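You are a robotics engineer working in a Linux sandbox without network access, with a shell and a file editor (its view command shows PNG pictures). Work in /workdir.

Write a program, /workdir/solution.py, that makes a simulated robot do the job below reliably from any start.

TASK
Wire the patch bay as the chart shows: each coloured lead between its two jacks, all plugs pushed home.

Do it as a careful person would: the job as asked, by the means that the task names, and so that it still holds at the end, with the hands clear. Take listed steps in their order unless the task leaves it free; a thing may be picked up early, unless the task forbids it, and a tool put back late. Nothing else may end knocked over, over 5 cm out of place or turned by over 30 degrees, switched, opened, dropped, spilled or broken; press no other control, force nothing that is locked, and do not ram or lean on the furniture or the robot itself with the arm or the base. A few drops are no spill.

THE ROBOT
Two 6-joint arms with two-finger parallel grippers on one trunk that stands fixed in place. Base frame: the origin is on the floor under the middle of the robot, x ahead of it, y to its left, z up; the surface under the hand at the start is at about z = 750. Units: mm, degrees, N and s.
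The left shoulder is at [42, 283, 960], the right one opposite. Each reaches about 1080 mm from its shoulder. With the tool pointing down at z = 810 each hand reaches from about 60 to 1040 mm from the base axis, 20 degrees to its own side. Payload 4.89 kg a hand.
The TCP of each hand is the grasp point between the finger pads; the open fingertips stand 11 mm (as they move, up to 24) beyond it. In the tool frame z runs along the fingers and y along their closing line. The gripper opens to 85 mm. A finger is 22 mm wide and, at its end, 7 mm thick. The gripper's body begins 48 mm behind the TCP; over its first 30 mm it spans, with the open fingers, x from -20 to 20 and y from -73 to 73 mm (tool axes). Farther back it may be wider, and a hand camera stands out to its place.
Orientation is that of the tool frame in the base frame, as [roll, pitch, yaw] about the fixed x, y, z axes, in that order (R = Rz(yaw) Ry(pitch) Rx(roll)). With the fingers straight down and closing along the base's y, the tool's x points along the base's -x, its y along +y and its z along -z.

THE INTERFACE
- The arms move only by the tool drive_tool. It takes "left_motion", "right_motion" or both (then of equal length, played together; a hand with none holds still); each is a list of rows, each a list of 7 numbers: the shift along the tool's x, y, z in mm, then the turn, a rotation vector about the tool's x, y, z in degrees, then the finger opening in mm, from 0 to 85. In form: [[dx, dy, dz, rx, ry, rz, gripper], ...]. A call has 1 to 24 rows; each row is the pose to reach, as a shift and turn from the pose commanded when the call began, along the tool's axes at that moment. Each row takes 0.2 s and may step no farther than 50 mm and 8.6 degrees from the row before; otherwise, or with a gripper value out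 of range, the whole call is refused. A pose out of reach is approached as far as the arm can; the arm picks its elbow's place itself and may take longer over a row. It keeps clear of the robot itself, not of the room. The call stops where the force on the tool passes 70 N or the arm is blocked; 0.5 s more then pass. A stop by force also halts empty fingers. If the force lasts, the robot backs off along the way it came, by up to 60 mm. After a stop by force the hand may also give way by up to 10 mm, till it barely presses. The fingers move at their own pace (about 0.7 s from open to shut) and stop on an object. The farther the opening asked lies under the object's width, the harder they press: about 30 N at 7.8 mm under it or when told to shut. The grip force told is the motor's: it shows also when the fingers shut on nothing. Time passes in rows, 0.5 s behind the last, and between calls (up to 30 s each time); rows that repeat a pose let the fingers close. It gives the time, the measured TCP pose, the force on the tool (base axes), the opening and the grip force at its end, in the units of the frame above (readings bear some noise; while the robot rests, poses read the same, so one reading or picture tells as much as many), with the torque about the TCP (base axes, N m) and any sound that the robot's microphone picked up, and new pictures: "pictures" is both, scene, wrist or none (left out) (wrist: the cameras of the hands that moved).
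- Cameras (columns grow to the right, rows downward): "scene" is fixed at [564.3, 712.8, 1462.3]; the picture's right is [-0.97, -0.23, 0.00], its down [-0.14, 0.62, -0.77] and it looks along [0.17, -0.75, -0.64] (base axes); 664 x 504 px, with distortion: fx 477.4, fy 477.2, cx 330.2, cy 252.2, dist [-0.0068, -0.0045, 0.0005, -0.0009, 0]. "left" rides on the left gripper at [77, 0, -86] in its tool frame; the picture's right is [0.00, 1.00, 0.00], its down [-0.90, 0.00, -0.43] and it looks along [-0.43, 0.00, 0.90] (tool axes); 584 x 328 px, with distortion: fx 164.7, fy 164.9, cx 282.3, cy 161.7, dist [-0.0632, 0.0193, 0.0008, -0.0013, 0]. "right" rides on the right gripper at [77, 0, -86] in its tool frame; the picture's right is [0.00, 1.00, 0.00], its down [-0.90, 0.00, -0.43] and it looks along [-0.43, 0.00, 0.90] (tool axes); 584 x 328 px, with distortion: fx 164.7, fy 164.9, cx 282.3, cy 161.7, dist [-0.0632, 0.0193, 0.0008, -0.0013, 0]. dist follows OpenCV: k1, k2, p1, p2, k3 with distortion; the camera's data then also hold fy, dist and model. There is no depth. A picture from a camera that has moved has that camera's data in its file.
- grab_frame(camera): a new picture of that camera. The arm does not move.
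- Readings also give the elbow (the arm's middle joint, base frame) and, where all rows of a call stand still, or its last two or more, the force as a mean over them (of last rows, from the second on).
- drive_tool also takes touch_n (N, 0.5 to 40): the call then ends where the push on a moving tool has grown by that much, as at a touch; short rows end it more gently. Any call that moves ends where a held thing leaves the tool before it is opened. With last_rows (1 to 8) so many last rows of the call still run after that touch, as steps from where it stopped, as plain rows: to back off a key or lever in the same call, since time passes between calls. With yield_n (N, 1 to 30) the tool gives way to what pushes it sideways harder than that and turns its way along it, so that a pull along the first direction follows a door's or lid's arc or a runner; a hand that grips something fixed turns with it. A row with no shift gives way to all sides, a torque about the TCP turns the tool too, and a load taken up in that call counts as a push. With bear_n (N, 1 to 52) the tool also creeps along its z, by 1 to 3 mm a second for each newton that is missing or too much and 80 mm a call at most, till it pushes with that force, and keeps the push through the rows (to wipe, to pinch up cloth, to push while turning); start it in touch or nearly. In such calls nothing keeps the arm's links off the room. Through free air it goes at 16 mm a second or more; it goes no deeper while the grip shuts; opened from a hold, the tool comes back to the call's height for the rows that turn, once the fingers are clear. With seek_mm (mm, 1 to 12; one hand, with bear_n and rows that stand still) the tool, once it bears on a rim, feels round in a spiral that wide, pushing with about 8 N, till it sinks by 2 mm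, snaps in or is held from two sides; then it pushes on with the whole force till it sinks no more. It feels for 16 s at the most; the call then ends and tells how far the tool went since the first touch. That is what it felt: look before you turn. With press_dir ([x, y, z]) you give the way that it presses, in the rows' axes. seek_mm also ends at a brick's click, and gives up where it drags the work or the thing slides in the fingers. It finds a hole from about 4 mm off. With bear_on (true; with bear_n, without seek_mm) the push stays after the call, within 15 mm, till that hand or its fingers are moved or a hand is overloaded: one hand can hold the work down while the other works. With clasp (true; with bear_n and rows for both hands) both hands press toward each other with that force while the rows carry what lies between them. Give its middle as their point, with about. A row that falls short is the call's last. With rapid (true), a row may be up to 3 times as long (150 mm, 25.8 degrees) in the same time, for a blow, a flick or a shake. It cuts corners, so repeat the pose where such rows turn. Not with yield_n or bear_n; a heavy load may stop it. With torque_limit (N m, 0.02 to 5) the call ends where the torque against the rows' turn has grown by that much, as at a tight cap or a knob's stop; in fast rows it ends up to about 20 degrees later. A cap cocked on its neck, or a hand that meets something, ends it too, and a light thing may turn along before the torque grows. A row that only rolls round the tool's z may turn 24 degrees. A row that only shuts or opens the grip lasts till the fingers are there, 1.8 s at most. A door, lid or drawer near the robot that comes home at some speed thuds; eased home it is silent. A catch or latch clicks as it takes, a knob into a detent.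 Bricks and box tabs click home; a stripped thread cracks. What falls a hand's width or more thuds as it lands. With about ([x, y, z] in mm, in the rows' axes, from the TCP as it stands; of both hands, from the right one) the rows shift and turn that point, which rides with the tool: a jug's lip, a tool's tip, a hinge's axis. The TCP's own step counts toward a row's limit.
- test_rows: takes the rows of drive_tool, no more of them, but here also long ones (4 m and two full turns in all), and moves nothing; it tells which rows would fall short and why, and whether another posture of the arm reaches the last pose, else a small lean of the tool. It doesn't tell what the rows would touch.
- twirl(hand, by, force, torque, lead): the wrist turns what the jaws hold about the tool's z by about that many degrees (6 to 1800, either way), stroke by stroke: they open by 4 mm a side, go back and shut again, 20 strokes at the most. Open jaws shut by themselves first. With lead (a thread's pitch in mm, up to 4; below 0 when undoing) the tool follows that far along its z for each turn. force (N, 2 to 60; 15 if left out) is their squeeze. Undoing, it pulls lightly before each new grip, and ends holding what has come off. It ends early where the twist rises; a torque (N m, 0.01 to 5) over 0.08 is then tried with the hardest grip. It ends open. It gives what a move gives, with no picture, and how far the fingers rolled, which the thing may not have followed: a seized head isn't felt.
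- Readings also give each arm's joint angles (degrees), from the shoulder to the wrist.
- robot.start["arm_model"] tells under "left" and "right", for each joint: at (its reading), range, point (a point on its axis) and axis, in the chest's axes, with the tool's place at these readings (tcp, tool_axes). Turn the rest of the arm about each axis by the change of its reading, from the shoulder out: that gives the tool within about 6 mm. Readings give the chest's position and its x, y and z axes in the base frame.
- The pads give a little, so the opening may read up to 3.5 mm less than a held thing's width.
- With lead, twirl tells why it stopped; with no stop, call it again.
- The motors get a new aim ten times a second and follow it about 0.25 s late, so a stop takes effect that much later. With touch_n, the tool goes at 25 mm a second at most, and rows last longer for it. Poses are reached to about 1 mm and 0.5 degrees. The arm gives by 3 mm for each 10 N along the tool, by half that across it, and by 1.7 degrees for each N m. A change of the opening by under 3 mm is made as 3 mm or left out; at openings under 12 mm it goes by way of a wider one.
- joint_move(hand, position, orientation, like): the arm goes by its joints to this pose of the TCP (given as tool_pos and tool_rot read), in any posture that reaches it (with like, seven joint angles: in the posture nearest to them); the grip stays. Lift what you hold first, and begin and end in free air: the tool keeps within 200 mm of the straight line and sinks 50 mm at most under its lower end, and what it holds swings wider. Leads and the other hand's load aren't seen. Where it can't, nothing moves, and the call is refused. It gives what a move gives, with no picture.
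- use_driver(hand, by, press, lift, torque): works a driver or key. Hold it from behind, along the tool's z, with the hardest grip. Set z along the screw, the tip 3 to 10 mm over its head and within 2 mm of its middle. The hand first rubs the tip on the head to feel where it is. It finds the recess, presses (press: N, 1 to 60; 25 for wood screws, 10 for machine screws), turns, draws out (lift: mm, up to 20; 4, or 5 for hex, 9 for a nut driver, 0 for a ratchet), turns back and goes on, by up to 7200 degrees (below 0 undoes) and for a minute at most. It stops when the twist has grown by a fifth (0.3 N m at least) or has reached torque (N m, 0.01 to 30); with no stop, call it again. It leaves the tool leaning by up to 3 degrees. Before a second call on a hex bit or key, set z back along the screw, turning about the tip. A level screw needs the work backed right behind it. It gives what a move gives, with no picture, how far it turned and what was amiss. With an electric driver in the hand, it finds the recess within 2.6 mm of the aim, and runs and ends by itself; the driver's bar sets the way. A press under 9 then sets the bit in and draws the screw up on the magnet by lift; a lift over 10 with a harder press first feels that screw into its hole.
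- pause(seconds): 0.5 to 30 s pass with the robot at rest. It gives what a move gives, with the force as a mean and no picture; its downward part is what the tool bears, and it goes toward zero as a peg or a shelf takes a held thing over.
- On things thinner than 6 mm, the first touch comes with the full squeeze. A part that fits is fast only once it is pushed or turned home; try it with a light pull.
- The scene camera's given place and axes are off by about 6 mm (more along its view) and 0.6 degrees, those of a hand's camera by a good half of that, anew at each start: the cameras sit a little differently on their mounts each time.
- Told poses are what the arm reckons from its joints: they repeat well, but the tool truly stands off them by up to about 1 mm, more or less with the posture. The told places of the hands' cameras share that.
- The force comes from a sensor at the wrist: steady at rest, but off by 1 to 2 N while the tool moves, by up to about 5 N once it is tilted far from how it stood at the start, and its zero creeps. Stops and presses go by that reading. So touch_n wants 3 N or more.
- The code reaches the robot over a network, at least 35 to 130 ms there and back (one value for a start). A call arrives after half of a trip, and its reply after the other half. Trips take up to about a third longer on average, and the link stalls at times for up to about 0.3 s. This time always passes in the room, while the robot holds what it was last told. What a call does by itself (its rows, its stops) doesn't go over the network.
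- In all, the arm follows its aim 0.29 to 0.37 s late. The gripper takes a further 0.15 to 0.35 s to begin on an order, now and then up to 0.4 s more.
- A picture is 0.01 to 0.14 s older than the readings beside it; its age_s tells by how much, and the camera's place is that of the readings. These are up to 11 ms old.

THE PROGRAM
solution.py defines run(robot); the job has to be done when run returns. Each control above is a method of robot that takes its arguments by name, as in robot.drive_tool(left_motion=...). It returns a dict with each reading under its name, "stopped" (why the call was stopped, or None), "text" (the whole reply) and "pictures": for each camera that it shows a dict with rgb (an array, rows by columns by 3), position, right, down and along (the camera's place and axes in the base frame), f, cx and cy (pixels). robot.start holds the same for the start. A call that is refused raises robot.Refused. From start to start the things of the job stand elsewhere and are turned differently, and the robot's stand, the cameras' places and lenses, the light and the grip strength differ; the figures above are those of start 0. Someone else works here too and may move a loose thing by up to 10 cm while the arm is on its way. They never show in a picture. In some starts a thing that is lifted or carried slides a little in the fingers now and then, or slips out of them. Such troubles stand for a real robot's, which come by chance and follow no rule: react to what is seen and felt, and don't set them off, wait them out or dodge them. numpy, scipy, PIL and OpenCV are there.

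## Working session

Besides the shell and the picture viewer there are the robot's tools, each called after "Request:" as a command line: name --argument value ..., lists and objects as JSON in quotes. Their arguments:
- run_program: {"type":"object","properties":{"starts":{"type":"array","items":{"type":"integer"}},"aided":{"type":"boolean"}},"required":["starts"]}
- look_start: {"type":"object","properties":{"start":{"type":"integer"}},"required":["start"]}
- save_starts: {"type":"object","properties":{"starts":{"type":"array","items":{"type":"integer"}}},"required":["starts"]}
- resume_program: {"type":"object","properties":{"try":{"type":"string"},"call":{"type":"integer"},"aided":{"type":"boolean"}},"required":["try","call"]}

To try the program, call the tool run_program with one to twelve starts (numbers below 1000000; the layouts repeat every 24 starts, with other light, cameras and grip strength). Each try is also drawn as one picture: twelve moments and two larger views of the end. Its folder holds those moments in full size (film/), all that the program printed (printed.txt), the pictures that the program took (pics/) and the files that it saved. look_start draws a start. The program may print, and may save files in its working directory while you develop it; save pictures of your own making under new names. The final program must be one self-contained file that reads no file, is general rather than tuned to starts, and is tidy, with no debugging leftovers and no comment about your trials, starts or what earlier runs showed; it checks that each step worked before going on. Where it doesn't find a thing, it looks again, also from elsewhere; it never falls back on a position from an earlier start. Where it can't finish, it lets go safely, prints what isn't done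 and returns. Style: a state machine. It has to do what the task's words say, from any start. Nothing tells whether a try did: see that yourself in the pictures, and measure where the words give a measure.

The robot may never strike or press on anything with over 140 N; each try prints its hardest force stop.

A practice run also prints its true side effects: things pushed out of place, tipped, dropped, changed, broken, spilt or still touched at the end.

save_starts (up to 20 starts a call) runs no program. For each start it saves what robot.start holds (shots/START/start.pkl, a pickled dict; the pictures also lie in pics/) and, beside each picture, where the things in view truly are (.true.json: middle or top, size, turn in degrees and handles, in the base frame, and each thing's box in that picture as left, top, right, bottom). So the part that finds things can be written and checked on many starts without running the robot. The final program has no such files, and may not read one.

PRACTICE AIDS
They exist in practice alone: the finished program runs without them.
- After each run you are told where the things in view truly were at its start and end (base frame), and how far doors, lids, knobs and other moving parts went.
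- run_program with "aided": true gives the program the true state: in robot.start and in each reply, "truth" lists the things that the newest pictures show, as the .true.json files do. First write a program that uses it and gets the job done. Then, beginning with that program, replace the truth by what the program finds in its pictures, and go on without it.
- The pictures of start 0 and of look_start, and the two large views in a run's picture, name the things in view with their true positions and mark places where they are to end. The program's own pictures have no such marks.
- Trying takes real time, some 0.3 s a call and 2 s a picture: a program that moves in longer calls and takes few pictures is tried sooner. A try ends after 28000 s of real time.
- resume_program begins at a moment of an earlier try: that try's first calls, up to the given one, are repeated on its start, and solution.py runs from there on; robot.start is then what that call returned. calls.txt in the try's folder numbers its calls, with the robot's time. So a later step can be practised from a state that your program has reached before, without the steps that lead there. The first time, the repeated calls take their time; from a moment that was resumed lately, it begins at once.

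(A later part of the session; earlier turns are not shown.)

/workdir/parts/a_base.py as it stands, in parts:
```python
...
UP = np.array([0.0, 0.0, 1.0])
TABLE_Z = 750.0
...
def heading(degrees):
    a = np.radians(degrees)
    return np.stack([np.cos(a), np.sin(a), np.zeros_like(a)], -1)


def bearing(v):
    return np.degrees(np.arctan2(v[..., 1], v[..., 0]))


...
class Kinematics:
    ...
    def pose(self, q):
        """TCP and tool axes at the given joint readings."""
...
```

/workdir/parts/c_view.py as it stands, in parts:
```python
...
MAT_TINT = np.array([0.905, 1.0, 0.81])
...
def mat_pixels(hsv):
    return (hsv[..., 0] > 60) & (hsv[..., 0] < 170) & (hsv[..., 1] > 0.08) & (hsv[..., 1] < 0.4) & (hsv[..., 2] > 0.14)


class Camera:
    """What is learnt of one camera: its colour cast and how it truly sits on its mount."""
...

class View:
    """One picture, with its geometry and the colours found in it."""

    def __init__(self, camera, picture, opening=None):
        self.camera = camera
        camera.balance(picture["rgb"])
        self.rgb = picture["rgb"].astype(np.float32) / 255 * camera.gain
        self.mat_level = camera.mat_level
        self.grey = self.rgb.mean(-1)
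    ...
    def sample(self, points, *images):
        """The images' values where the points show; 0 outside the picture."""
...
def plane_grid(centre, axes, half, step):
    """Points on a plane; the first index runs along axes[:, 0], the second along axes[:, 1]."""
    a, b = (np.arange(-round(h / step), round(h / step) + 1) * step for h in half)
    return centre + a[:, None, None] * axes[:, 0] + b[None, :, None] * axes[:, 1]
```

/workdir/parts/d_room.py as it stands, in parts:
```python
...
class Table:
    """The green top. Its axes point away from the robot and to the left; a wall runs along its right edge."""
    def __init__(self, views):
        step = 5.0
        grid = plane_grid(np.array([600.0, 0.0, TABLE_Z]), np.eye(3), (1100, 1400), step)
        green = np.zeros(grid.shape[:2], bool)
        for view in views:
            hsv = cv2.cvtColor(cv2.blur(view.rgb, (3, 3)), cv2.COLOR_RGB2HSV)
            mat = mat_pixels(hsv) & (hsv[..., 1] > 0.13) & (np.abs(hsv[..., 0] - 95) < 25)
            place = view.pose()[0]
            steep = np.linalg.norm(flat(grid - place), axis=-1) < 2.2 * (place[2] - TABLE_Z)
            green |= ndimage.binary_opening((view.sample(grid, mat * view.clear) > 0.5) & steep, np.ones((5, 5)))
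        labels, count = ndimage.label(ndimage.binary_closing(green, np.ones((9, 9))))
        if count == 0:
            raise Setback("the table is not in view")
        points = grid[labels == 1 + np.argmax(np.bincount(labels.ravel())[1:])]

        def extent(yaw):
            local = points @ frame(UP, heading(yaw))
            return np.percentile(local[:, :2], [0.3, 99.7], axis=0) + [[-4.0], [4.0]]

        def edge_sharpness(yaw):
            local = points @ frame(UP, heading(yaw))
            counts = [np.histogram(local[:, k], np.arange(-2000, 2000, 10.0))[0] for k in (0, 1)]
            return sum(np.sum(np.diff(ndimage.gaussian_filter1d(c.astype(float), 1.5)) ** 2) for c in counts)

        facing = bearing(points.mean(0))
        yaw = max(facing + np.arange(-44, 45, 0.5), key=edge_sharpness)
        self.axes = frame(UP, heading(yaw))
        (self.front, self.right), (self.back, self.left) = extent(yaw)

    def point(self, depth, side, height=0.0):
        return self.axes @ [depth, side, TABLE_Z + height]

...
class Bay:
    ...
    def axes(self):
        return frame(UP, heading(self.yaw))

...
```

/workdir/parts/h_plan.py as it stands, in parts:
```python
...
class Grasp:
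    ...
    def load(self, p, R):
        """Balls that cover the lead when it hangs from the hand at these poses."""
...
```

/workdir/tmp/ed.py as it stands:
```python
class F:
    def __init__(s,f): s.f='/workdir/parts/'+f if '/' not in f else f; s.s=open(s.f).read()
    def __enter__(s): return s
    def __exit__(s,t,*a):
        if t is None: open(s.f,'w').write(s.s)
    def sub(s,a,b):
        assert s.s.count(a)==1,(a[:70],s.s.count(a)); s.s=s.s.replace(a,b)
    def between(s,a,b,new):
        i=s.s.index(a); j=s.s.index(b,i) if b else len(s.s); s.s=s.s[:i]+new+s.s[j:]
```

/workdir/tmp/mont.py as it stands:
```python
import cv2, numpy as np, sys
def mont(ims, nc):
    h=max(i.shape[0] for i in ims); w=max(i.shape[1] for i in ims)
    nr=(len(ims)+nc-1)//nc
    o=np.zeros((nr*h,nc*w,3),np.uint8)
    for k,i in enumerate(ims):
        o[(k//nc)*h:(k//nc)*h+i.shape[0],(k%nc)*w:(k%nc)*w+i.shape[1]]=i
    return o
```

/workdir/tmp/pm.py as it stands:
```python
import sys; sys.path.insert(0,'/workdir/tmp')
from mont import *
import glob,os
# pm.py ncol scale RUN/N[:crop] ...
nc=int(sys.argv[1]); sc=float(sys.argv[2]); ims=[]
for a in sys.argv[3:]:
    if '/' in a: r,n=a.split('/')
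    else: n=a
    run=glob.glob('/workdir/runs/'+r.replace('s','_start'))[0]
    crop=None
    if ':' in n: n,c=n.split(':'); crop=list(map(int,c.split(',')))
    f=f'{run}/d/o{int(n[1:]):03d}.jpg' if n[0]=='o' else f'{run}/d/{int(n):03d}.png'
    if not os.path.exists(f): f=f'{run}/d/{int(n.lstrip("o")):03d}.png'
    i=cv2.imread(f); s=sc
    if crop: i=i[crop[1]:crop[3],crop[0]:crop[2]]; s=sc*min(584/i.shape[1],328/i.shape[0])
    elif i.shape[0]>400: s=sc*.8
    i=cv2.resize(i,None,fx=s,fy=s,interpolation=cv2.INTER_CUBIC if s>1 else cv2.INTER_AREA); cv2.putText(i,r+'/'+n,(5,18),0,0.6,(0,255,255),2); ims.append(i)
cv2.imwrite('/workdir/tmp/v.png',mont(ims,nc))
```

Request:
save_starts --starts '[237,238,239,240,241,242,243,244,245,246,247,248,249,250,251,252,253,254,255,256]'

```text
shots/237: start.pkl, pics/000_scene.true.json, pics/000_right.true.json, pics/000_left.true.json
shots/238: start.pkl, pics/000_scene.true.json, pics/000_right.true.json, pics/000_left.true.json
shots/239: start.pkl, pics/000_scene.true.json, pics/000_right.true.json, pics/000_left.true.json
shots/240: start.pkl, pics/000_scene.true.json, pics/000_right.true.json, pics/000_left.true.json
shots/241: start.pkl, pics/000_scene.true.json, pics/000_right.true.json, pics/000_left.true.json
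shots/242: start.pkl, pics/000_scene.true.json, pics/000_right.true.json, pics/000_left.true.json
shots/243: start.pkl, pics/000_scene.true.json, pics/000_right.true.json, pics/000_left.true.json
shots/244: start.pkl, pics/000_scene.true.json, pics/000_right.true.json, pics/000_left.true.json
shots/245: start.pkl, pics/000_scene.true.json, pics/000_right.true.json, pics/000_left.true.json
shots/246: start.pkl, pics/000_scene.true.json, pics/000_right.true.json, pics/000_left.true.json
shots/247: start.pkl, pics/000_scene.true.json, pics/000_right.true.json, pics/000_left.true.json
shots/248: start.pkl, pics/000_scene.true.json, pics/000_right.true.json, pics/000_left.true.json
shots/249: start.pkl, pics/000_scene.true.json, pics/000_right.true.json, pics/000_left.true.json
shots/250: start.pkl, pics/000_scene.true.json, pics/000_right.true.json, pics/000_left.true.json
shots/251: start.pkl, pics/000_scene.true.json, pics/000_right.true.json, pics/000_left.true.json
shots/252: start.pkl, pics/000_scene.true.json, pics/000_right.true.json, pics/000_left.true.json
shots/253: start.pkl, pics/000_scene.true.json, pics/000_right.true.json, pics/000_left.true.json
shots/254: start.pkl, pics/000_scene.true.json, pics/000_right.true.json, pics/000_left.true.json
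shots/255: start.pkl, pics/000_scene.true.json, pics/000_right.true.json, pics/000_left.true.json
shots/256: start.pkl, pics/000_scene.true.json, pics/000_right.true.json, pics/000_left.true.json
```

Request:
save_starts --starts '[257,258,259,260,261,262,263,264,265,266,267,268,269,270,271,272,273,274,275,276]'

```text
shots/257: start.pkl, pics/000_scene.true.json, pics/000_right.true.json, pics/000_left.true.json
shots/258: start.pkl, pics/000_scene.true.json, pics/000_right.true.json, pics/000_left.true.json
shots/259: start.pkl, pics/000_scene.true.json, pics/000_right.true.json, pics/000_left.true.json
shots/260: start.pkl, pics/000_scene.true.json, pics/000_right.true.json, pics/000_left.true.json
shots/261: start.pkl, pics/000_scene.true.json, pics/000_right.true.json, pics/000_left.true.json
shots/262: start.pkl, pics/000_scene.true.json, pics/000_right.true.json, pics/000_left.true.json
shots/263: start.pkl, pics/000_scene.true.json, pics/000_right.true.json, pics/000_left.true.json
shots/264: start.pkl, pics/000_scene.true.json, pics/000_right.true.json, pics/000_left.true.json
shots/265: start.pkl, pics/000_scene.true.json, pics/000_right.true.json, pics/000_left.true.json
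shots/266: start.pkl, pics/000_scene.true.json, pics/000_right.true.json, pics/000_left.true.json
shots/267: start.pkl, pics/000_scene.true.json, pics/000_right.true.json, pics/000_left.true.json
shots/268: start.pkl, pics/000_scene.true.json, pics/000_right.true.json, pics/000_left.true.json
shots/269: start.pkl, pics/000_scene.true.json, pics/000_right.true.json, pics/000_left.true.json
shots/270: start.pkl, pics/000_scene.true.json, pics/000_right.true.json, pics/000_left.true.json
shots/271: start.pkl, pics/000_scene.true.json, pics/000_right.true.json, pics/000_left.true.json
shots/272: start.pkl, pics/000_scene.true.json, pics/000_right.true.json, pics/000_left.true.json
shots/273: start.pkl, pics/000_scene.true.json, pics/000_right.true.json, pics/000_left.true.json
shots/274: start.pkl, pics/000_scene.true.json, pics/000_right.true.json, pics/000_left.true.json
shots/275: start.pkl, pics/000_scene.true.json, pics/000_right.true.json, pics/000_left.true.json
shots/276: start.pkl, pics/000_scene.true.json, pics/000_right.true.json, pics/000_left.true.json
```

```bash
cd /workdir && python3 -c "
import json; d=json.load(open('shots/113/pics/000_scene.true.json')); print(json.dumps(d)[:1500])"; cat > tmp/h3.py <<'E'
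from dev import *
import os
rows=[]
for s in sorted(int(x) for x in os.listdir('/workdir/shots')):
    st=pickle.load(open(f'/workdir/shots/{s}/start.pkl','rb'))
    P=st['pictures']
    vs=[View(Camera(n,P[n]),P[n],None if n=='scene' else 85) for n in ('scene','left','right')]
    try: T=Table(vs)
    except Exception as e: print(s,e); continue
    grid=plane_grid(T.point(T.front+200,(T.left+T.right)/2),T.axes,(180,(T.left-T.right)/2-60),8.).reshape(-1,3)
    out=[]
    for v,n in zip(vs,('scene','left','right')):
        raw=cv2.blur(P[n]['rgb'].astype(np.float32)/255,(5,5))
        c,k=v.sample(grid,raw,v.clear); c=np.log(c[k>.9]+1e-3)
        w=c[:,0]-c[:,2]; g=c[:,1]-(c[:,0]+c[:,2])/2
        m=g>0.07
        out.append((np.median(w[m]),np.median(g[m]),np.exp(np.median(c[m,1])),*np.percentile(w[m],[15,85])-np.median(w[m])))
    rows.append((s,T.left-T.right,T.back-T.front,T.front,T.right,bearing(T.axes[:,0]),*np.ravel(out),*P['scene']['position']))
rows=np.array(rows); np.save('/workdir/tmp/h3.npy',rows)
print('table w',np.percentile(rows[:,1],[0,5,50,95,100]),'d',np.percentile(rows[:,2],[0,5,50,95,100]))
print('front',np.percentile(rows[:,3],[0,5,50,95,100]),'right',np.percentile(rows[:,4],[0,5,50,95,100]),'yaw',np.percentile(rows[:,5],[0,5,50,95,100]))
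for k,n in enumerate(('scene','left','right')):
    for j,m in enumerate(('warm','green','level','lo','hi')): print(n,m,np.percentile(rows[:,6+5*k+j],[0,2,10,50,90,98,100]).round(2))
for r in rows:
    if r[-1]<1700 or r[1]<950 or r[1]>1150 or np.abs(r[[6,11,16]]-0.11).max()>0.2: print(int(r[0]),r[1:6].round(),r[[6,11,16]].round(2),r[[7,12,17]].round(2),r[-3:].round())
E
./py tmp/h3.py
```

```text
{"time_s": 0.0, "things": [{"name": "red lead", "centre": [631.0, 42.0, 762.0], "corners": [[617.0, 99.0, 757.0], [615.0, 1.0, 759.0], [637.0, 0.0, 775.0], [657.0, 96.0, 757.0]], "top_z": 778.0, "box": [289, 340, 331, 378]}, {"name": "red plug", "centre": [621.0, 134.0, 757.0], "size": [14.0, 14.0, 74.0], "yaw": 174.0, "tilt": 90, "foot_top_z": [749.0, 765.0], "box": [273, 377, 300, 399]}, {"name": "red plug", "centre": [660.0, 131.0, 757.0], "size": [14.0, 14.0, 74.0], "yaw": 174.0, "tilt": 90, "foot_top_z": [749.0, 765.0], "box": [272, 362, 289, 378]}, {"name": "blue lead", "centre": [733.0, -641.0, 762.0], "corners": [[772.0, -596.0, 757.0], [689.0, -651.0, 758.0], [702.0, -671.0, 776.0], [792.0, -631.0, 757.0]], "top_z": 778.0, "box": [451, 138, 493, 162]}, {"name": "blue plug", "centre": [802.0, -579.0, 757.0], "size": [14.0, 14.0, 74.0], "yaw": 120.0, "tilt": 90, "foot_top_z": [749.0, 765.0], "box": [425, 144, 452, 153]}, {"name": "blue plug", "centre": [823.0, -613.0, 757.0], "size": [14.0, 14.0, 74.0], "yaw": 120.0, "tilt": 90, "foot_top_z": [749.0, 765.0], "box": [428, 132, 455, 141]}, {"name": "yellow lead", "centre": [807.0, -496.0, 762.0], "corners": [[766.0, -478.0, 758.0], [761.0, -499.0, 774.0], [861.0, -524.0, 757.0], [864.0, -484.0, 757.0]], "top_z": 778.0, "box": [398, 146, 432, 181]}, {"name": "yellow plug", "centre": [899.0, -487.0, 757.0], "size": [14.0, 14.0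, 74.0], "yaw": 84.0, "tilt": 90, "foot_top_z": [749.0, 765.0], "box": [380, 136, 399, 156]}, {"na
table w [1129.02650349 1134.73781337 1144.44504812 1161.32672515 1645.04213853] d [778.76698206 823.15047676 846.54600885 867.47916929 878.92538616]
front [554.42810219 561.75438651 569.39584164 620.18280634 623.66141923] right [-738.48956961 -705.78228174 -651.4641768  -592.48538862 -585.5384698 ] yaw [-1.05365028 -0.48875715  0.14080339  0.82499766 45.21700272]
scene warm [-0.03 -0.01  0.04  0.11  0.19  0.21  0.28]
scene green [0.11 0.12 0.13 0.15 0.18 0.18 0.19]
scene level [0.29 0.34 0.37 0.42 0.49 0.55 0.56]
scene lo [-0.06 -0.05 -0.04 -0.03 -0.02 -0.02 -0.02]
scene hi [0.01 0.02 0.02 0.02 0.03 0.04 0.39]
left warm [-0.08 -0.01  0.04  0.12  0.19  0.28  0.3 ]
left green [0.1  0.12 0.13 0.15 0.18 0.19 0.21]
left level [0.35 0.39 0.42 0.47 0.59 0.61 0.65]
left lo [-0.04 -0.03 -0.03 -0.02 -0.02 -0.01 -0.01]
left hi [0.01 0.01 0.01 0.02 0.03 0.03 0.13]
right warm [-0.13 -0.07  0.02  0.11  0.19  0.21  0.48]
right green [0.11 0.11 0.12 0.14 0.16 0.17 0.2 ]
right level [0.36 0.39 0.43 0.49 0.58 0.64 0.67]
right lo [-0.06 -0.06 -0.05 -0.04 -0.03 -0.02 -0.02]
right hi [0.01 0.01 0.02 0.02 0.03 0.04 0.18]
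0 [1142.  833.  567. -698.    0.] [ 0.05 -0.01  0.09] [0.13 0.13 0.12] [ 564.  713. 1462.]
2 [1156.  850.  567. -608.    0.] [0.12 0.07 0.08] [0.15 0.14 0.14] [ 516.   44. 1909.]
9 [1151.  856.  620. -660.    0.] [0.14 0.1  0.09] [0.16 0.17 0.15] [ 552.  151. 2052.]
16 [1154.  870.  570. -639.   -0.] [0.09 0.17 0.11] [0.15 0.14 0.14] [ 483. -276. 1919.]
17 [1153.  833.  571. -703.   -0.] [0.17 0.12 0.09] [0.14 0.13 0.14] [ 549. -127. 1901.]
18 [1134.  823.  571. -697.   -0.] [0.15 0.06 0.06] [0.17 0.15 0.14] [  42.  843. 1446.]
21 [1151.  841.  562. -613.    1.] [0.08 0.02 0.07] [0.14 0.15 0.13] [ 446. -232. 1851.]
113 [1138.  851.  566. -667.   -0.] [0.19 0.12 0.43] [0.17 0.15 0.11] [ 552.   80. 1874.]
115 [1129.  837.  568. -677.   -1.] [0.12 0.13 0.48] [0.16 0.17 0.11] [ 567.   90. 1926.]
116 [1137.  799.  617. -640.   -0.] [-0.02  0.02  0.01] [0.15 0.13 0.13] [ 236.  679. 1274.]
209 [1154.  866.  567. -713.    1.] [0.09 0.07 0.16] [0.16 0.16 0.14] [ 498. -377. 1863.]
210 [1157.  848.  568. -700.   -0.] [0.17 0.15 0.19] [0.16 0.16 0.14] [ 546. -227. 1858.]
212 [1153.  779.  621. -653.   -0.] [0.08 0.26 0.12] [0.14 0.12 0.13] [ 595. -114. 1917.]
213 [1133.  828.  566. -594.    0.] [ 0.11  0.04 -0.13] [0.11 0.12 0.15] [ 556. -182. 1893.]
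217 [1159.  848.  621. -647.   -0.] [ 0.09  0.17 -0.  ] [0.18 0.13 0.16] [ 602.  -40. 1928.]
218 [1154.  871.  562. -593.   -0.] [0.17 0.23 0.2 ] [0.16 0.18 0.15] [ 458.   -5. 1896.]
219 [1166.  843.  554. -587.   44.] [0.1  0.16 0.11] [0.18 0.19 0.17] [ 356.  138. 1886.]
220 [1543.  838.  568. -633.   -0.] [-0.    0.13  0.02] [0.12 0.1  0.11] [ 468. -210. 1915.]
223 [1155.  843.  617. -637.   -0.] [0.08 0.12 0.12] [0.19 0.17 0.16] [ 446.   -7. 1879.]
224 [1162.  863.  573. -641.   -1.] [0.04 0.16 0.04] [0.17 0.15 0.15] [ 435.  -64. 1907.]
228 [1645.  842.  569. -688.   -0.] [0.17 0.18 0.18] [0.14 0.13 0.12] [ 579.   54. 1896.]
230 [1151.  864.  568. -715.    0.] [0.09 0.09 0.13] [0.14 0.14 0.12] [ 527.  147. 1906.]
231 [1164.  855.  566. -681.    1.] [-0.03  0.04  0.01] [0.15 0.13 0.12] [ 497.  120. 1862.]
233 [1153.  848.  568. -691.   -0.] [0.09 0.04 0.15] [0.15 0.16 0.14] [ 538. -347. 1878.]
241 [1153.  820.  612. -651.    0.] [0.11 0.08 0.11] [0.13 0.15 0.13] [ 420.  -27. 1884.]
242 [1137.  835.  568. -589.   -0.] [0.12 0.18 0.07] [0.16 0.14 0.15] [ 346.  691. 1523.]
243 [1154.  860.  565. -591.   45.] [0.13 0.18 0.1 ] [0.19 0.19 0.2 ] [ 416.    7. 2216.]
245 [1152.  859.  622. -648.   -0.] [0.09 0.13 0.1 ] [0.16 0.16 0.15] [ 490.  147. 2040.]
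248 [1156.  848.  569. -652.   -0.] [0.14 0.14 0.13] [0.16 0.14 0.14] [ 529.  411. 2196.]
257 [1150.  846.  566. -692.   -0.] [0.06 0.   0.02] [0.16 0.16 0.14] [ 494. -317. 1875.]
259 [1168.  870.  570. -738.    0.] [0.07 0.12 0.07] [0.16 0.16 0.15] [ 562.  224. 1886.]
262 [1151.  862.  616. -652.    0.] [0.19 0.18 0.19] [0.15 0.16 0.16] [ 695. -304. 1890.]
263 [1151.  849.  566. -607.    0.] [0.11 0.11 0.13] [0.13 0.15 0.13] [ 590.  -10. 1902.]
271 [1147.  846.  615. -661.    0.] [0.03 0.19 0.09] [0.16 0.14 0.15] [ 424.  636. 1531.]
273 [1152.  868.  614. -649.   -0.] [0.11 0.09 0.06] [0.14 0.16 0.14] [ 498. -114. 1926.]
276 [1153.  868.  566. -694.   -0.] [ 0.09 -0.08  0.09] [0.17 0.16 0.15] [ 341. -160. 1838.]
```

```bash
cd /workdir && grep -n "mat_pixels\|MAT_TINT\|Camera(" parts/*.py | cut -c1-150; cat > tmp/h2.py <<'E'
from dev import *
ims=[]
for s in (220,228,242,271):
    st=pickle.load(open(f'/workdir/shots/{s}/start.pkl','rb'))
    row=[cv2.resize(st['pictures'][n]['rgb'][...,::-1],(468,263)) for n in ('left','right')]
    row.append(cv2.resize(st['pictures']['scene']['rgb'][...,::-1],(347,263)))
    ims.append(np.hstack(row))
cv2.imwrite('/workdir/tmp/v.png',np.vstack(ims))
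E
./py tmp/h2.py
```

```text
parts/c_view.py:4:MAT_TINT = np.array([0.905, 1.0, 0.81])
parts/c_view.py:11:def mat_pixels(hsv):
parts/c_view.py:26:        mat = mat_pixels(cv2.cvtColor(smooth, cv2.COLOR_RGB2HSV))
parts/c_view.py:31:                self.gain, self.mat_share = (MAT_TINT / tint).astype(np.float32), max(mat.mean(), self.mat_share)
parts/d_room.py:13:            mat = mat_pixels(hsv) & (hsv[..., 1] > 0.13) & (np.abs(hsv[..., 0] - 95) < 25)
parts/f_arm.py:28:        self.camera = Camera(name, robot.start["pictures"][name])
parts/j_work.py:12:        self.scene = Camera("scene", pictures["scene"])
```

View /workdir/tmp/v.png

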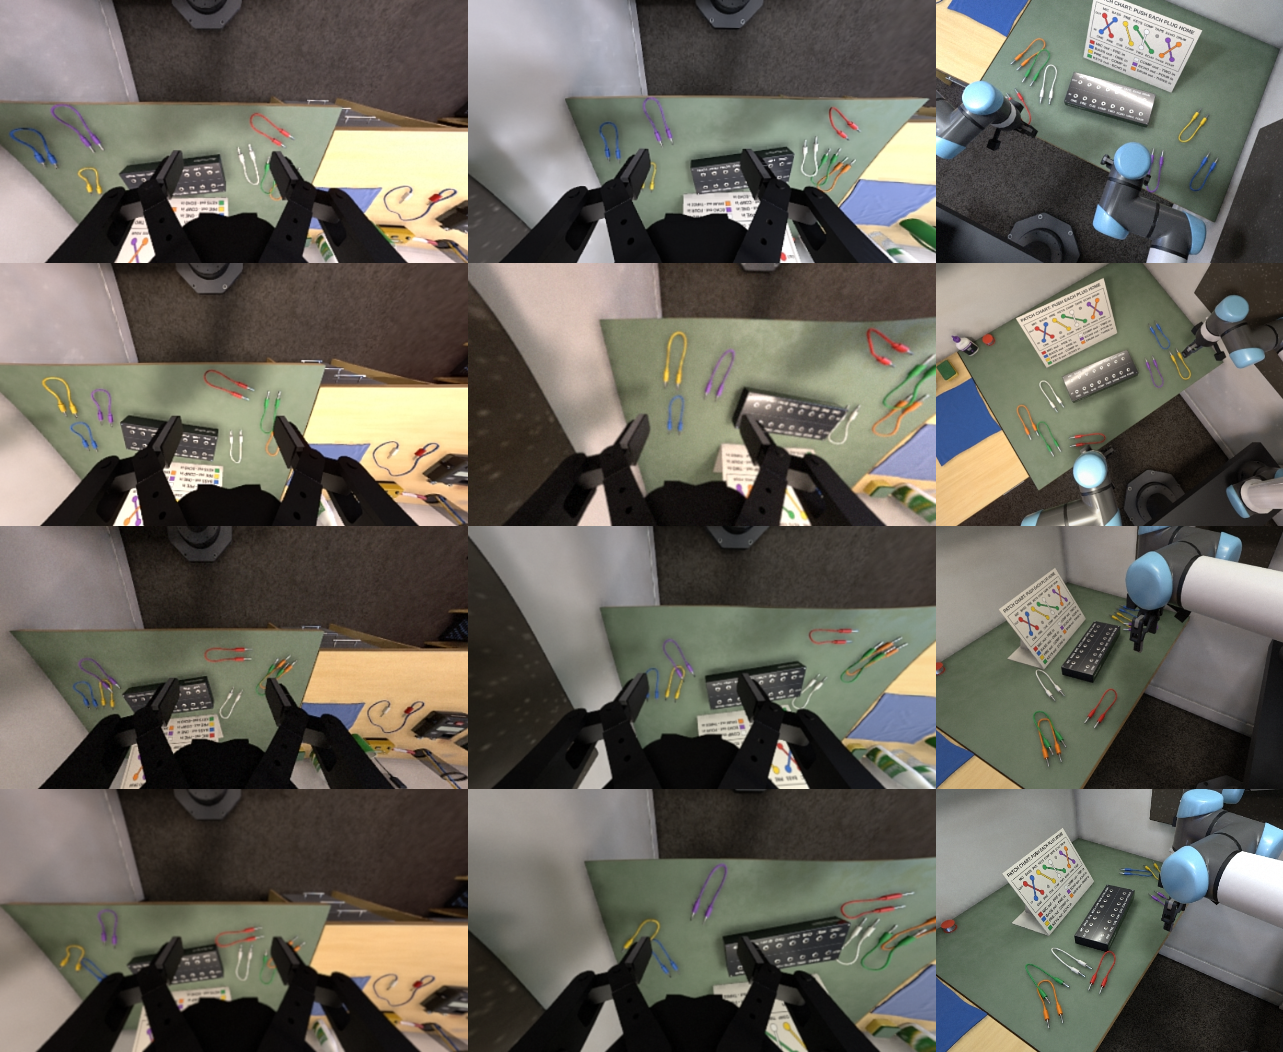

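```bash
cd /workdir && cat parts/f_arm.py | sed -n 1,75p; grep -n "def link_balls" -A12 parts/*.py; grep -n "def arm_links" -A14 parts/*.py; grep -n "def segment_distance" -A8 parts/*.py; grep -n "class Box" -A22 parts/a_base.py
```

```text
# ----------------------------------------------------------------------- arms

WIDE, OPEN, NARROW, SHUT = 85.0, 28.0, 20.0, 0.0
TUG_N = 4.0


def straight(p0, R0, p1, R1, step=20.0, turn_step=6.0):
    """Poses along a straight line, without the first."""
    turn = spin_of(R0.T @ R1)
    n = int(max(1, np.ceil(np.linalg.norm(p1 - p0) / step), np.ceil(np.linalg.norm(turn) / turn_step)))
    t = np.arange(1, n + 1)[:, None] / n
    return p0 + (p1 - p0) * t, R0 @ spin(turn * t)


def joined(poses, step):
    """Poses along straight lines from each given one to the next, without the first."""
    return map(np.concatenate, zip(*(straight(*a, *b, step, 5.0) for a, b in itertools.pairwise(poses))))


class Arm:
    """One arm: its latest readings, its moves and its camera."""

    def __init__(self, robot, name):
        self.robot, self.name = robot, name
        self.kinematics = Kinematics(robot.start, name)
        self.camera = Camera(name, robot.start["pictures"][name])
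        self.sounds, self.idle = [], collections.deque([np.zeros(7)], 60)
        self.read(robot.start)
        self.opening = min(WIDE, self.width)
        self.parked, self.tether = False, None
        self.stand_by()

    def read(self, reply):
        self.p = np.array(reply[self.name + "_tool_pos"], float)
        self.R = Rotation.from_euler("xyz", reply[self.name + "_tool_rot"], degrees=True).as_matrix()
        self.force = np.array(reply[self.name + "_ft_force"], float)
        self.width = float(reply[self.name + "_gripper_width"])
        self.sounds += [line for line in reply.get("text", "").splitlines() if line.startswith("heard")]
        self.q, _, joints = self.kinematics.solve(self.p, self.R)
        self.links = arm_links(self.kinematics.base, joints, self.p, self.R)
        self.reply = reply  #D

    def stand_by(self):
        """Notes the room that the arm takes up here, where it waits whenever the other one works."""
        hand = [self.p, self.p - 80 * self.R[:, 2], self.p + self.R @ CAMERA_AT]
        self.waiting = cKDTree(np.concatenate([link_balls(self.links)[0], hand]))

    @property
    def span(self):
        """The opening of the hand's shape to reckon with."""
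        return next(width for width in (14.0, NARROW, OPEN, WIDE) if width > min(self.width, WIDE) - 3.0)

    @property
    def pull(self):
        """The force on the tool, less what the sensor reads in free air at this tilt."""
        tilts, forces = np.hsplit(np.array(self.idle), [4])
        offsets = np.linalg.solve(tilts.T @ tilts + 0.1 * np.eye(4), tilts.T @ forces)
        return self.force - np.r_[self.R[:, 2] + UP, 1.0] @ offsets

    def tare(self):
        """Notes what the force sensor reads in free air."""
        note("    tare", self.name, self.pull.round(1), len(self.idle)) if np.linalg.norm(self.pull) > 1.8 else None  #D
        if np.linalg.norm(self.pull) < 1.5 * TUG_N:
            self.idle.append(np.r_[self.R[:, 2] + UP, 1.0, self.force])

    def heard(self, sound):
        return any(sound in line for line in self.sounds)

    def forget(self, sound):
        """Tells how often a sound was heard since it was last forgotten."""
        count = sum(sound in line for line in self.sounds)
        self.sounds = [line for line in self.sounds if sound not in line]
        return count
parts/b_hand.py:80:def link_balls(links):
parts/b_hand.py-81-    centres = [a + (b - a) * t for a, b, _, count in links for t in np.linspace(0, 1, count)]
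parts/b_hand.py-82-    return np.stack(centres, -2), np.concatenate([[radius] * count for _, _, radius, count in links])
parts/b_hand.py:71:def arm_links(base, joints, p, R):
parts/b_hand.py-72-    """The arm's links as (one end, other end, radius, number of balls that fill it)."""
parts/b_hand.py-73-    elbow, outer, inner, wrist = np.moveaxis(joints, -2, 0)
parts/b_hand.py-74-    side, z = unit(inner - outer), R[..., 2]
parts/b_hand.py-75-    return [(base + 138 * side, elbow + 138 * side, 60.0, 5), (elbow, elbow + 160 * side, 62.0, 3),
parts/b_hand.py-76-            (elbow - 15 * side, outer - 20 * side, 50.0, 8), (outer - 30 * side, inner, 48.0, 4),
parts/b_hand.py-77-            (inner + 30 * unit(inner - wrist), wrist, 48.0, 4), (wrist - 30 * z, p - 150 * z, 45.0, 4)]
parts/b_hand.py-78-
parts/b_hand.py-79-
parts/b_hand.py-80-def link_balls(links):
parts/b_hand.py-81-    centres = [a + (b - a) * t for a, b, _, count in links for t in np.linspace(0, 1, count)]
parts/b_hand.py-82-    return np.stack(centres, -2), np.concatenate([[radius] * count for _, _, radius, count in links])
parts/a_base.py:96:def segment_distance(points, a, b):
parts/a_base.py-97-    d = b - a
parts/a_base.py-98-    t = np.clip(dot(points - a, d) / np.maximum(dot(d, d), 1e-9), 0.0, 1.0)
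parts/a_base.py-99-    return np.linalg.norm(points - a - t[..., None] * d, axis=-1)
parts/a_base.py-100-
parts/a_base.py-101-
parts/a_base.py-102-def turned(R, vectors):
parts/a_base.py-103-    return np.einsum("...ij,...j->...i", R, vectors)
parts/a_base.py-104-
110:class Box:
111-    def __init__(self, centre, axes, half):
112-        self.centre, self.axes, self.half = np.asarray(centre, float), axes, np.asarray(half, float)
113-
114-    def distance(self, points):
115-        q = np.abs((points - self.centre) @ self.axes) - self.half
116-        beyond = np.maximum(q, 0.0)
117-        deepest = np.maximum(np.maximum(q[..., 0], q[..., 1]), q[..., 2])
118-        return np.sqrt(np.einsum("...i,...i->...", beyond, beyond)) + np.minimum(deepest, 0.0)
119-
120-    def rim(self, spacing):
121-        """Points round the edge of the face that the box's third axis points to."""
122-        corners = self.half * np.array([[-1, -1, 1], [1, -1, 1], [1, 1, 1], [-1, 1, 1], [-1, -1, 1]])
123-        sides = [np.linspace(a, b, int(np.linalg.norm(b - a) / spacing), endpoint=False)
124-                 for a, b in zip(corners, corners[1:])]
125-        return self.centre + np.concatenate(sides) @ self.axes.T
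126-
127-
128-# ---------------------------------------------------------------- kinematics
129-
130-class Kinematics:
131-    """Closed-form kinematics of one arm with its elbow up, from the robot's own arm model."""
132-
```

```bash
cd /workdir && grep -n "fixtures: chart\|STATE\|SETBACK" runs/025_start116*/log.txt | head -24; python3 tmp/pm.py 4 0.55 025s116/0 2 3 4 5 6 7 8 9 10 11 12
```

```text
1:[   0.0 c0 p0] STATE survey None
4:[  10.8 c5 p1]    fixtures: chart [1082.  -54.  750.] -96.2 0.346
6:[  10.8 c6 p2]    fixtures: chart [1079.  -54.  750.] -96.2 0.35
11:[  14.7 c8 p3]    fixtures: chart [1082.  -57.  750.] -98.2 0.257
15:[  17.3 c10 p4]    fixtures: chart [1154.   15.  750.] -126.2 0.12
19:[  21.1 c12 p5]    fixtures: chart [1085.  -48.  750.] -100.2 0.184
23:[  28.6 c15 p6]    fixtures: chart [932. 231. 750.] -74.2 0.171
27:[  34.2 c17 p7]    fixtures: chart [1085.  -45.  750.] -98.2 0.234
31:[  37.3 c19 p8]    fixtures: chart [1070.  -45.  750.] -96.2 0.53
35:[  40.4 c21 p9]    fixtures: chart [1082.  -45.  750.] -94.2 0.459
39:[  43.3 c23 p10]    fixtures: chart [1082.  -48.  750.] -96.2 0.287
43:[  46.4 c25 p11]    fixtures: chart [ 665. -366.  750.] -58.2 0.116
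47:[  50.3 c27 p12]    fixtures: chart [1076.  -84.  750.] -96.2 0.484
49:[  50.3 c27 p12] SETBACK the bay or the chart could not be made out
50:[  50.3 c27 p12] STATE recover None
51:[  50.3 c27 p12] STATE survey None
53:[  58.4 c30 p13]    fixtures: chart [1079.  -54.  750.] -96.2 0.375
55:[  58.4 c31 p14]    fixtures: chart [1064.  -42.  750.] -100.2 0.311
59:[  62.3 c33 p15]    fixtures: chart [1073.  -54.  750.] -96.2 0.243
63:[  65.0 c35 p16]    fixtures: chart [902. 276. 750.] -54.2 0.101
67:[  68.0 c37 p17]    fixtures: chart [1085.  -48.  750.] -98.2 0.238
71:[  70.7 c39 p18]    fixtures: chart [1073.  -48.  750.] -98.2 0.225
75:[  73.8 c41 p19]    fixtures: chart [656. 243. 750.] -102.2 0.135
79:[  77.1 c43 p20]    fixtures: chart [ 854. -276.  750.] -60.2 0.256[ WARN:0@0.011] global loadsave.cpp:275 findDecoder imread_('/workdir/runs/025_start116/d/000.png'): can't open/read file: check file path/integrity
Traceback (most recent call last):
  File "/workdir/tmp/pm.py", line 16, in <module>
    elif i.shape[0]>400: s=sc*.8
         ^^^^^^^
AttributeError: 'NoneType' object has no attribute 'shape'
```

View /workdir/tmp/v.png

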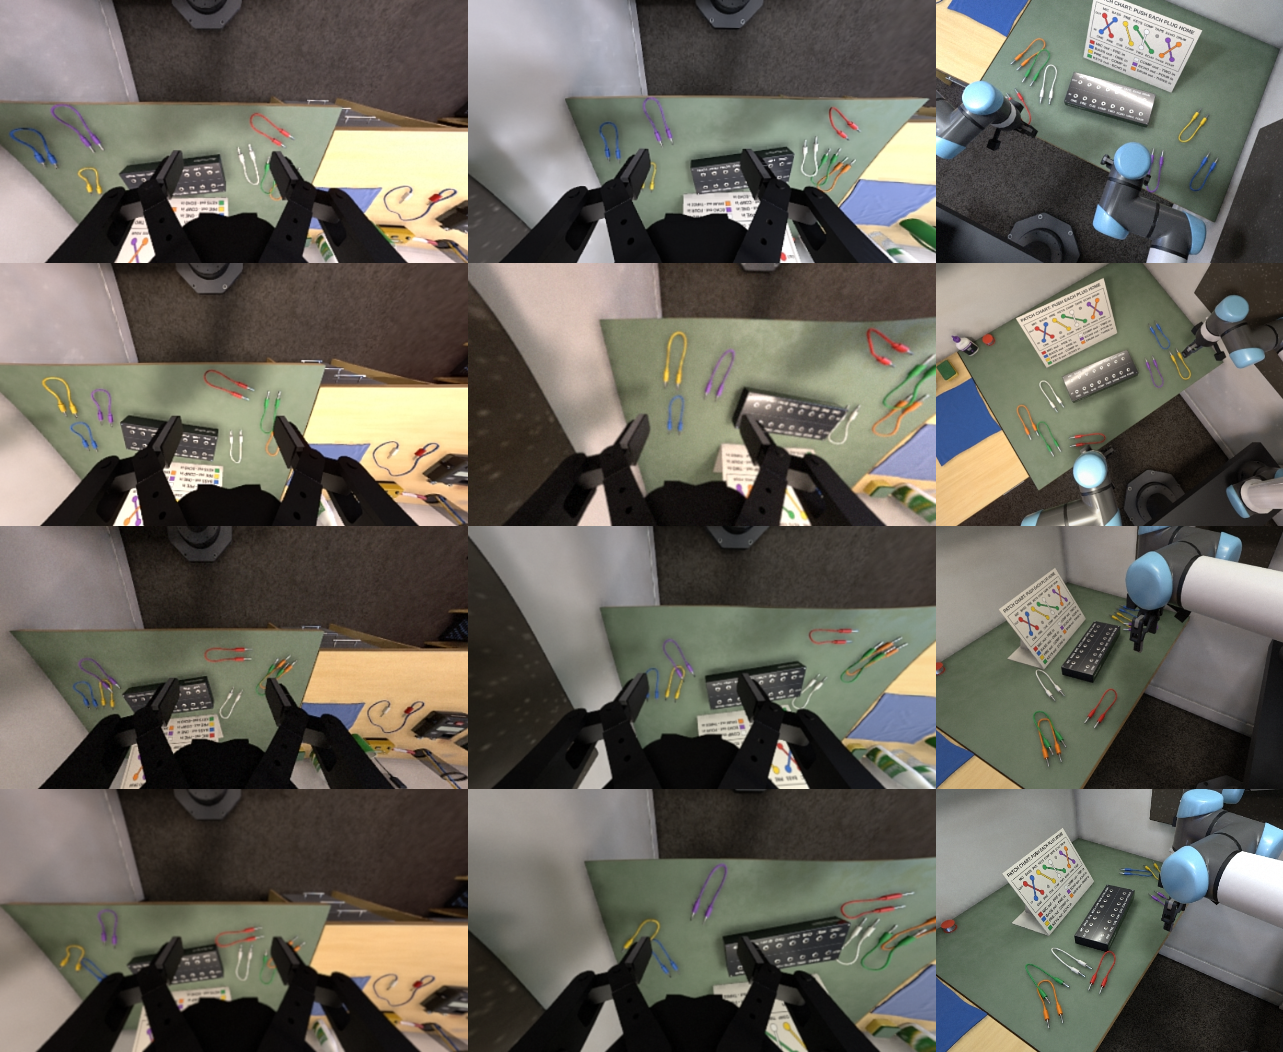

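```bash
cd /workdir/tmp && cat > e1.py <<'E'
from ed import F
with F('c_view.py') as f:
    f.between('def mat_pixels(hsv):','class View:','''def mat_pixels(rgb, slack=0.13):
    """Which colours are the mat's, but for a cast of at most the slack between red and blue."""
    red, green, blue = np.moveaxis(np.log((rgb + 0.005) / MAT_TINT), -1, 0)
    return (np.abs(red - blue) < slack) & (np.abs(green - (red + blue) / 2) < 0.075) & (rgb[..., 1] > 0.14) & (rgb[..., 1] < 0.82)


class Camera:
    """What is learnt of one camera: its colour cast and how it truly sits on its mount."""

    def __init__(self, name, picture):
        self.name = name
        self.mount = np.zeros(6)
        self.gain, self.mat_level, self.mat_share = np.ones(3, np.float32), 0.45, 0.0
        ahead = np.arange(500.0, 950.0, 10.0)[:, None, None] * heading(np.arange(-30.0, 31.0)) + UP * TABLE_Z
        colours = View(self, picture).sample(ahead, cv2.blur(picture["rgb"].astype(np.float32) / 255, (7, 7)))
        if (mat := mat_pixels(colours, 0.6)).sum() > 50:
            self.gain, self.mat_share = self.gain_for(colours[mat]), 0.0
        self.balance(picture["rgb"])

    @staticmethod
    def gain_for(mat):
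        return (MAT_TINT / np.median(mat / mat[:, 1:2], axis=0)).astype(np.float32)

    def balance(self, rgb):
        smooth = cv2.blur(rgb.astype(np.float32) / 255, (7, 7))
        mat = mat_pixels(smooth * self.gain)
        if mat.mean() > 0.05:
            self.mat_level = float(np.median(smooth[mat][:, 1]))
            if mat.mean() > 0.6 * self.mat_share:
                self.gain, self.mat_share = self.gain_for(smooth[mat]), max(mat.mean(), self.mat_share)


''')
with F('d_room.py') as f:
    f.sub('''            hsv = cv2.cvtColor(cv2.blur(view.rgb, (3, 3)), cv2.COLOR_RGB2HSV)
            mat = mat_pixels(hsv) & (hsv[..., 1] > 0.13) & (np.abs(hsv[..., 0] - 95) < 25)
            place = view.pose()[0]
''','''            mat, place = mat_pixels(cv2.blur(view.rgb, (3, 3))), view.pose()[0]
''')
E
python3 e1.py; grep -n "def between" -A8 ed.py; grep -n "def heading" -A4 ../parts/a_base.py; cd ..; sed -i 's/^for r in rows:/for r in rows[:0]:/' tmp/h3.py; cat >> tmp/h3.py <<'E'
for r in rows:
    if r[-1]<1700 or r[1]<1125 or r[1]>1172 or r[2]<800: print(int(r[0]),r[1:6].round(),r[[6,11,16]].round(2),r[[7,12,17]].round(2),r[-3:].round())
for l in range(24):
    k=rows[rows[:,0]%24==l]; print(l,len(k),'front',np.ptp(k[:,3]).round(),'right',np.ptp(k[:,4]).round(),'yaw',np.ptp(k[:,5]).round(1),end=' | ')
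E
./py tmp/h3.py
```

```text
8:    def between(s,a,b,new):
9-        i=s.s.index(a); j=s.s.index(b,i) if b else len(s.s); s.s=s.s[:i]+new+s.s[j:]
59:def heading(degrees):
60-    a = np.radians(degrees)
61-    return np.stack([np.cos(a), np.sin(a), np.zeros_like(a)], -1)
62-
63-
table w [1132.61774312 1137.75097855 1146.82507879 1159.05192041 1169.50244518] d [784.9662162  827.9886716  848.21518135 869.79134168 881.30999611]
front [551.7275583  559.90433722 567.09687532 617.14377818 622.6384755 ] right [-728.93412204 -710.42777171 -653.7902815  -596.35870397 -587.36259954] yaw [-0.68488803 -0.44784654  0.26409563  1.15855297 45.25454589]
scene warm [-0.03 -0.02  0.04  0.11  0.19  0.21  0.28]
scene green [0.11 0.12 0.13 0.15 0.18 0.19 0.19]
scene level [0.29 0.34 0.37 0.42 0.48 0.54 0.56]
scene lo [-0.06 -0.05 -0.04 -0.03 -0.02 -0.02 -0.02]
scene hi [0.01 0.02 0.02 0.02 0.03 0.03 0.04]
left warm [-0.08 -0.01  0.04  0.12  0.19  0.28  0.29]
left green [0.1  0.12 0.13 0.15 0.18 0.19 0.21]
left level [0.35 0.39 0.42 0.47 0.58 0.61 0.61]
left lo [-0.04 -0.03 -0.03 -0.02 -0.02 -0.01 -0.01]
left hi [0.01 0.01 0.01 0.02 0.03 0.03 0.03]
right warm [-0.13 -0.07  0.02  0.11  0.19  0.21  0.48]
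right green [0.11 0.11 0.12 0.14 0.16 0.17 0.2 ]
right level [0.36 0.38 0.43 0.49 0.58 0.64 0.67]
right lo [-0.06 -0.06 -0.05 -0.04 -0.03 -0.02 -0.02]
right hi [0.01 0.01 0.02 0.02 0.03 0.04 0.05]
0 [1144.  838.  566. -697.    0.] [ 0.05 -0.01  0.09] [0.13 0.13 0.12] [ 564.  713. 1462.]
18 [1137.  825.  568. -696.   -0.] [0.16 0.06 0.06] [0.17 0.15 0.14] [  42.  843. 1446.]
116 [1138.  798.  616. -644.    0.] [-0.02  0.02  0.01] [0.15 0.13 0.13] [ 236.  679. 1274.]
212 [1153.  785.  616. -651.   -0.] [0.08 0.26 0.11] [0.14 0.12 0.13] [ 595. -114. 1917.]
242 [1138.  837.  567. -591.   -0.] [0.12 0.18 0.07] [0.16 0.14 0.15] [ 346.  691. 1523.]
271 [1147.  846.  615. -659.    0.] [0.03 0.19 0.09] [0.16 0.14 0.15] [ 424.  636. 1531.]
0 4 front 6.0 right 11.0 yaw 0.6 | 1 4 front 25.0 right 23.0 yaw 1.4 | 2 4 front 7.0 right 17.0 yaw 0.7 | 3 4 front 15.0 right 16.0 yaw 0.6 | 4 4 front 8.0 right 5.0 yaw 0.3 | 5 4 front 18.0 right 19.0 yaw 1.1 | 6 4 front 3.0 right 16.0 yaw 0.3 | 7 4 front 7.0 right 26.0 yaw 0.9 | 8 5 front 9.0 right 7.0 yaw 1.8 | 9 5 front 8.0 right 13.0 yaw 0.5 | 10 5 front 10.0 right 17.0 yaw 1.0 | 11 5 front 6.0 right 28.0 yaw 1.1 | 12 5 front 7.0 right 21.0 yaw 0.9 | 13 4 front 8.0 right 9.0 yaw 0.1 | 14 4 front 5.0 right 22.0 yaw 0.5 | 15 4 front 3.0 right 29.0 yaw 0.6 | 16 4 front 7.0 right 13.0 yaw 0.8 | 17 5 front 6.0 right 23.0 yaw 0.7 | 18 4 front 17.0 right 19.0 yaw 1.5 | 19 5 front 10.0 right 39.0 yaw 1.1 | 20 5 front 18.0 right 15.0 yaw 0.8 | 21 4 front 3.0 right 16.0 yaw 0.4 | 22 4 front 9.0 right 7.0 yaw 0.6 | 23 4 front 6.0 right 23.0 yaw 1.1 | 
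```

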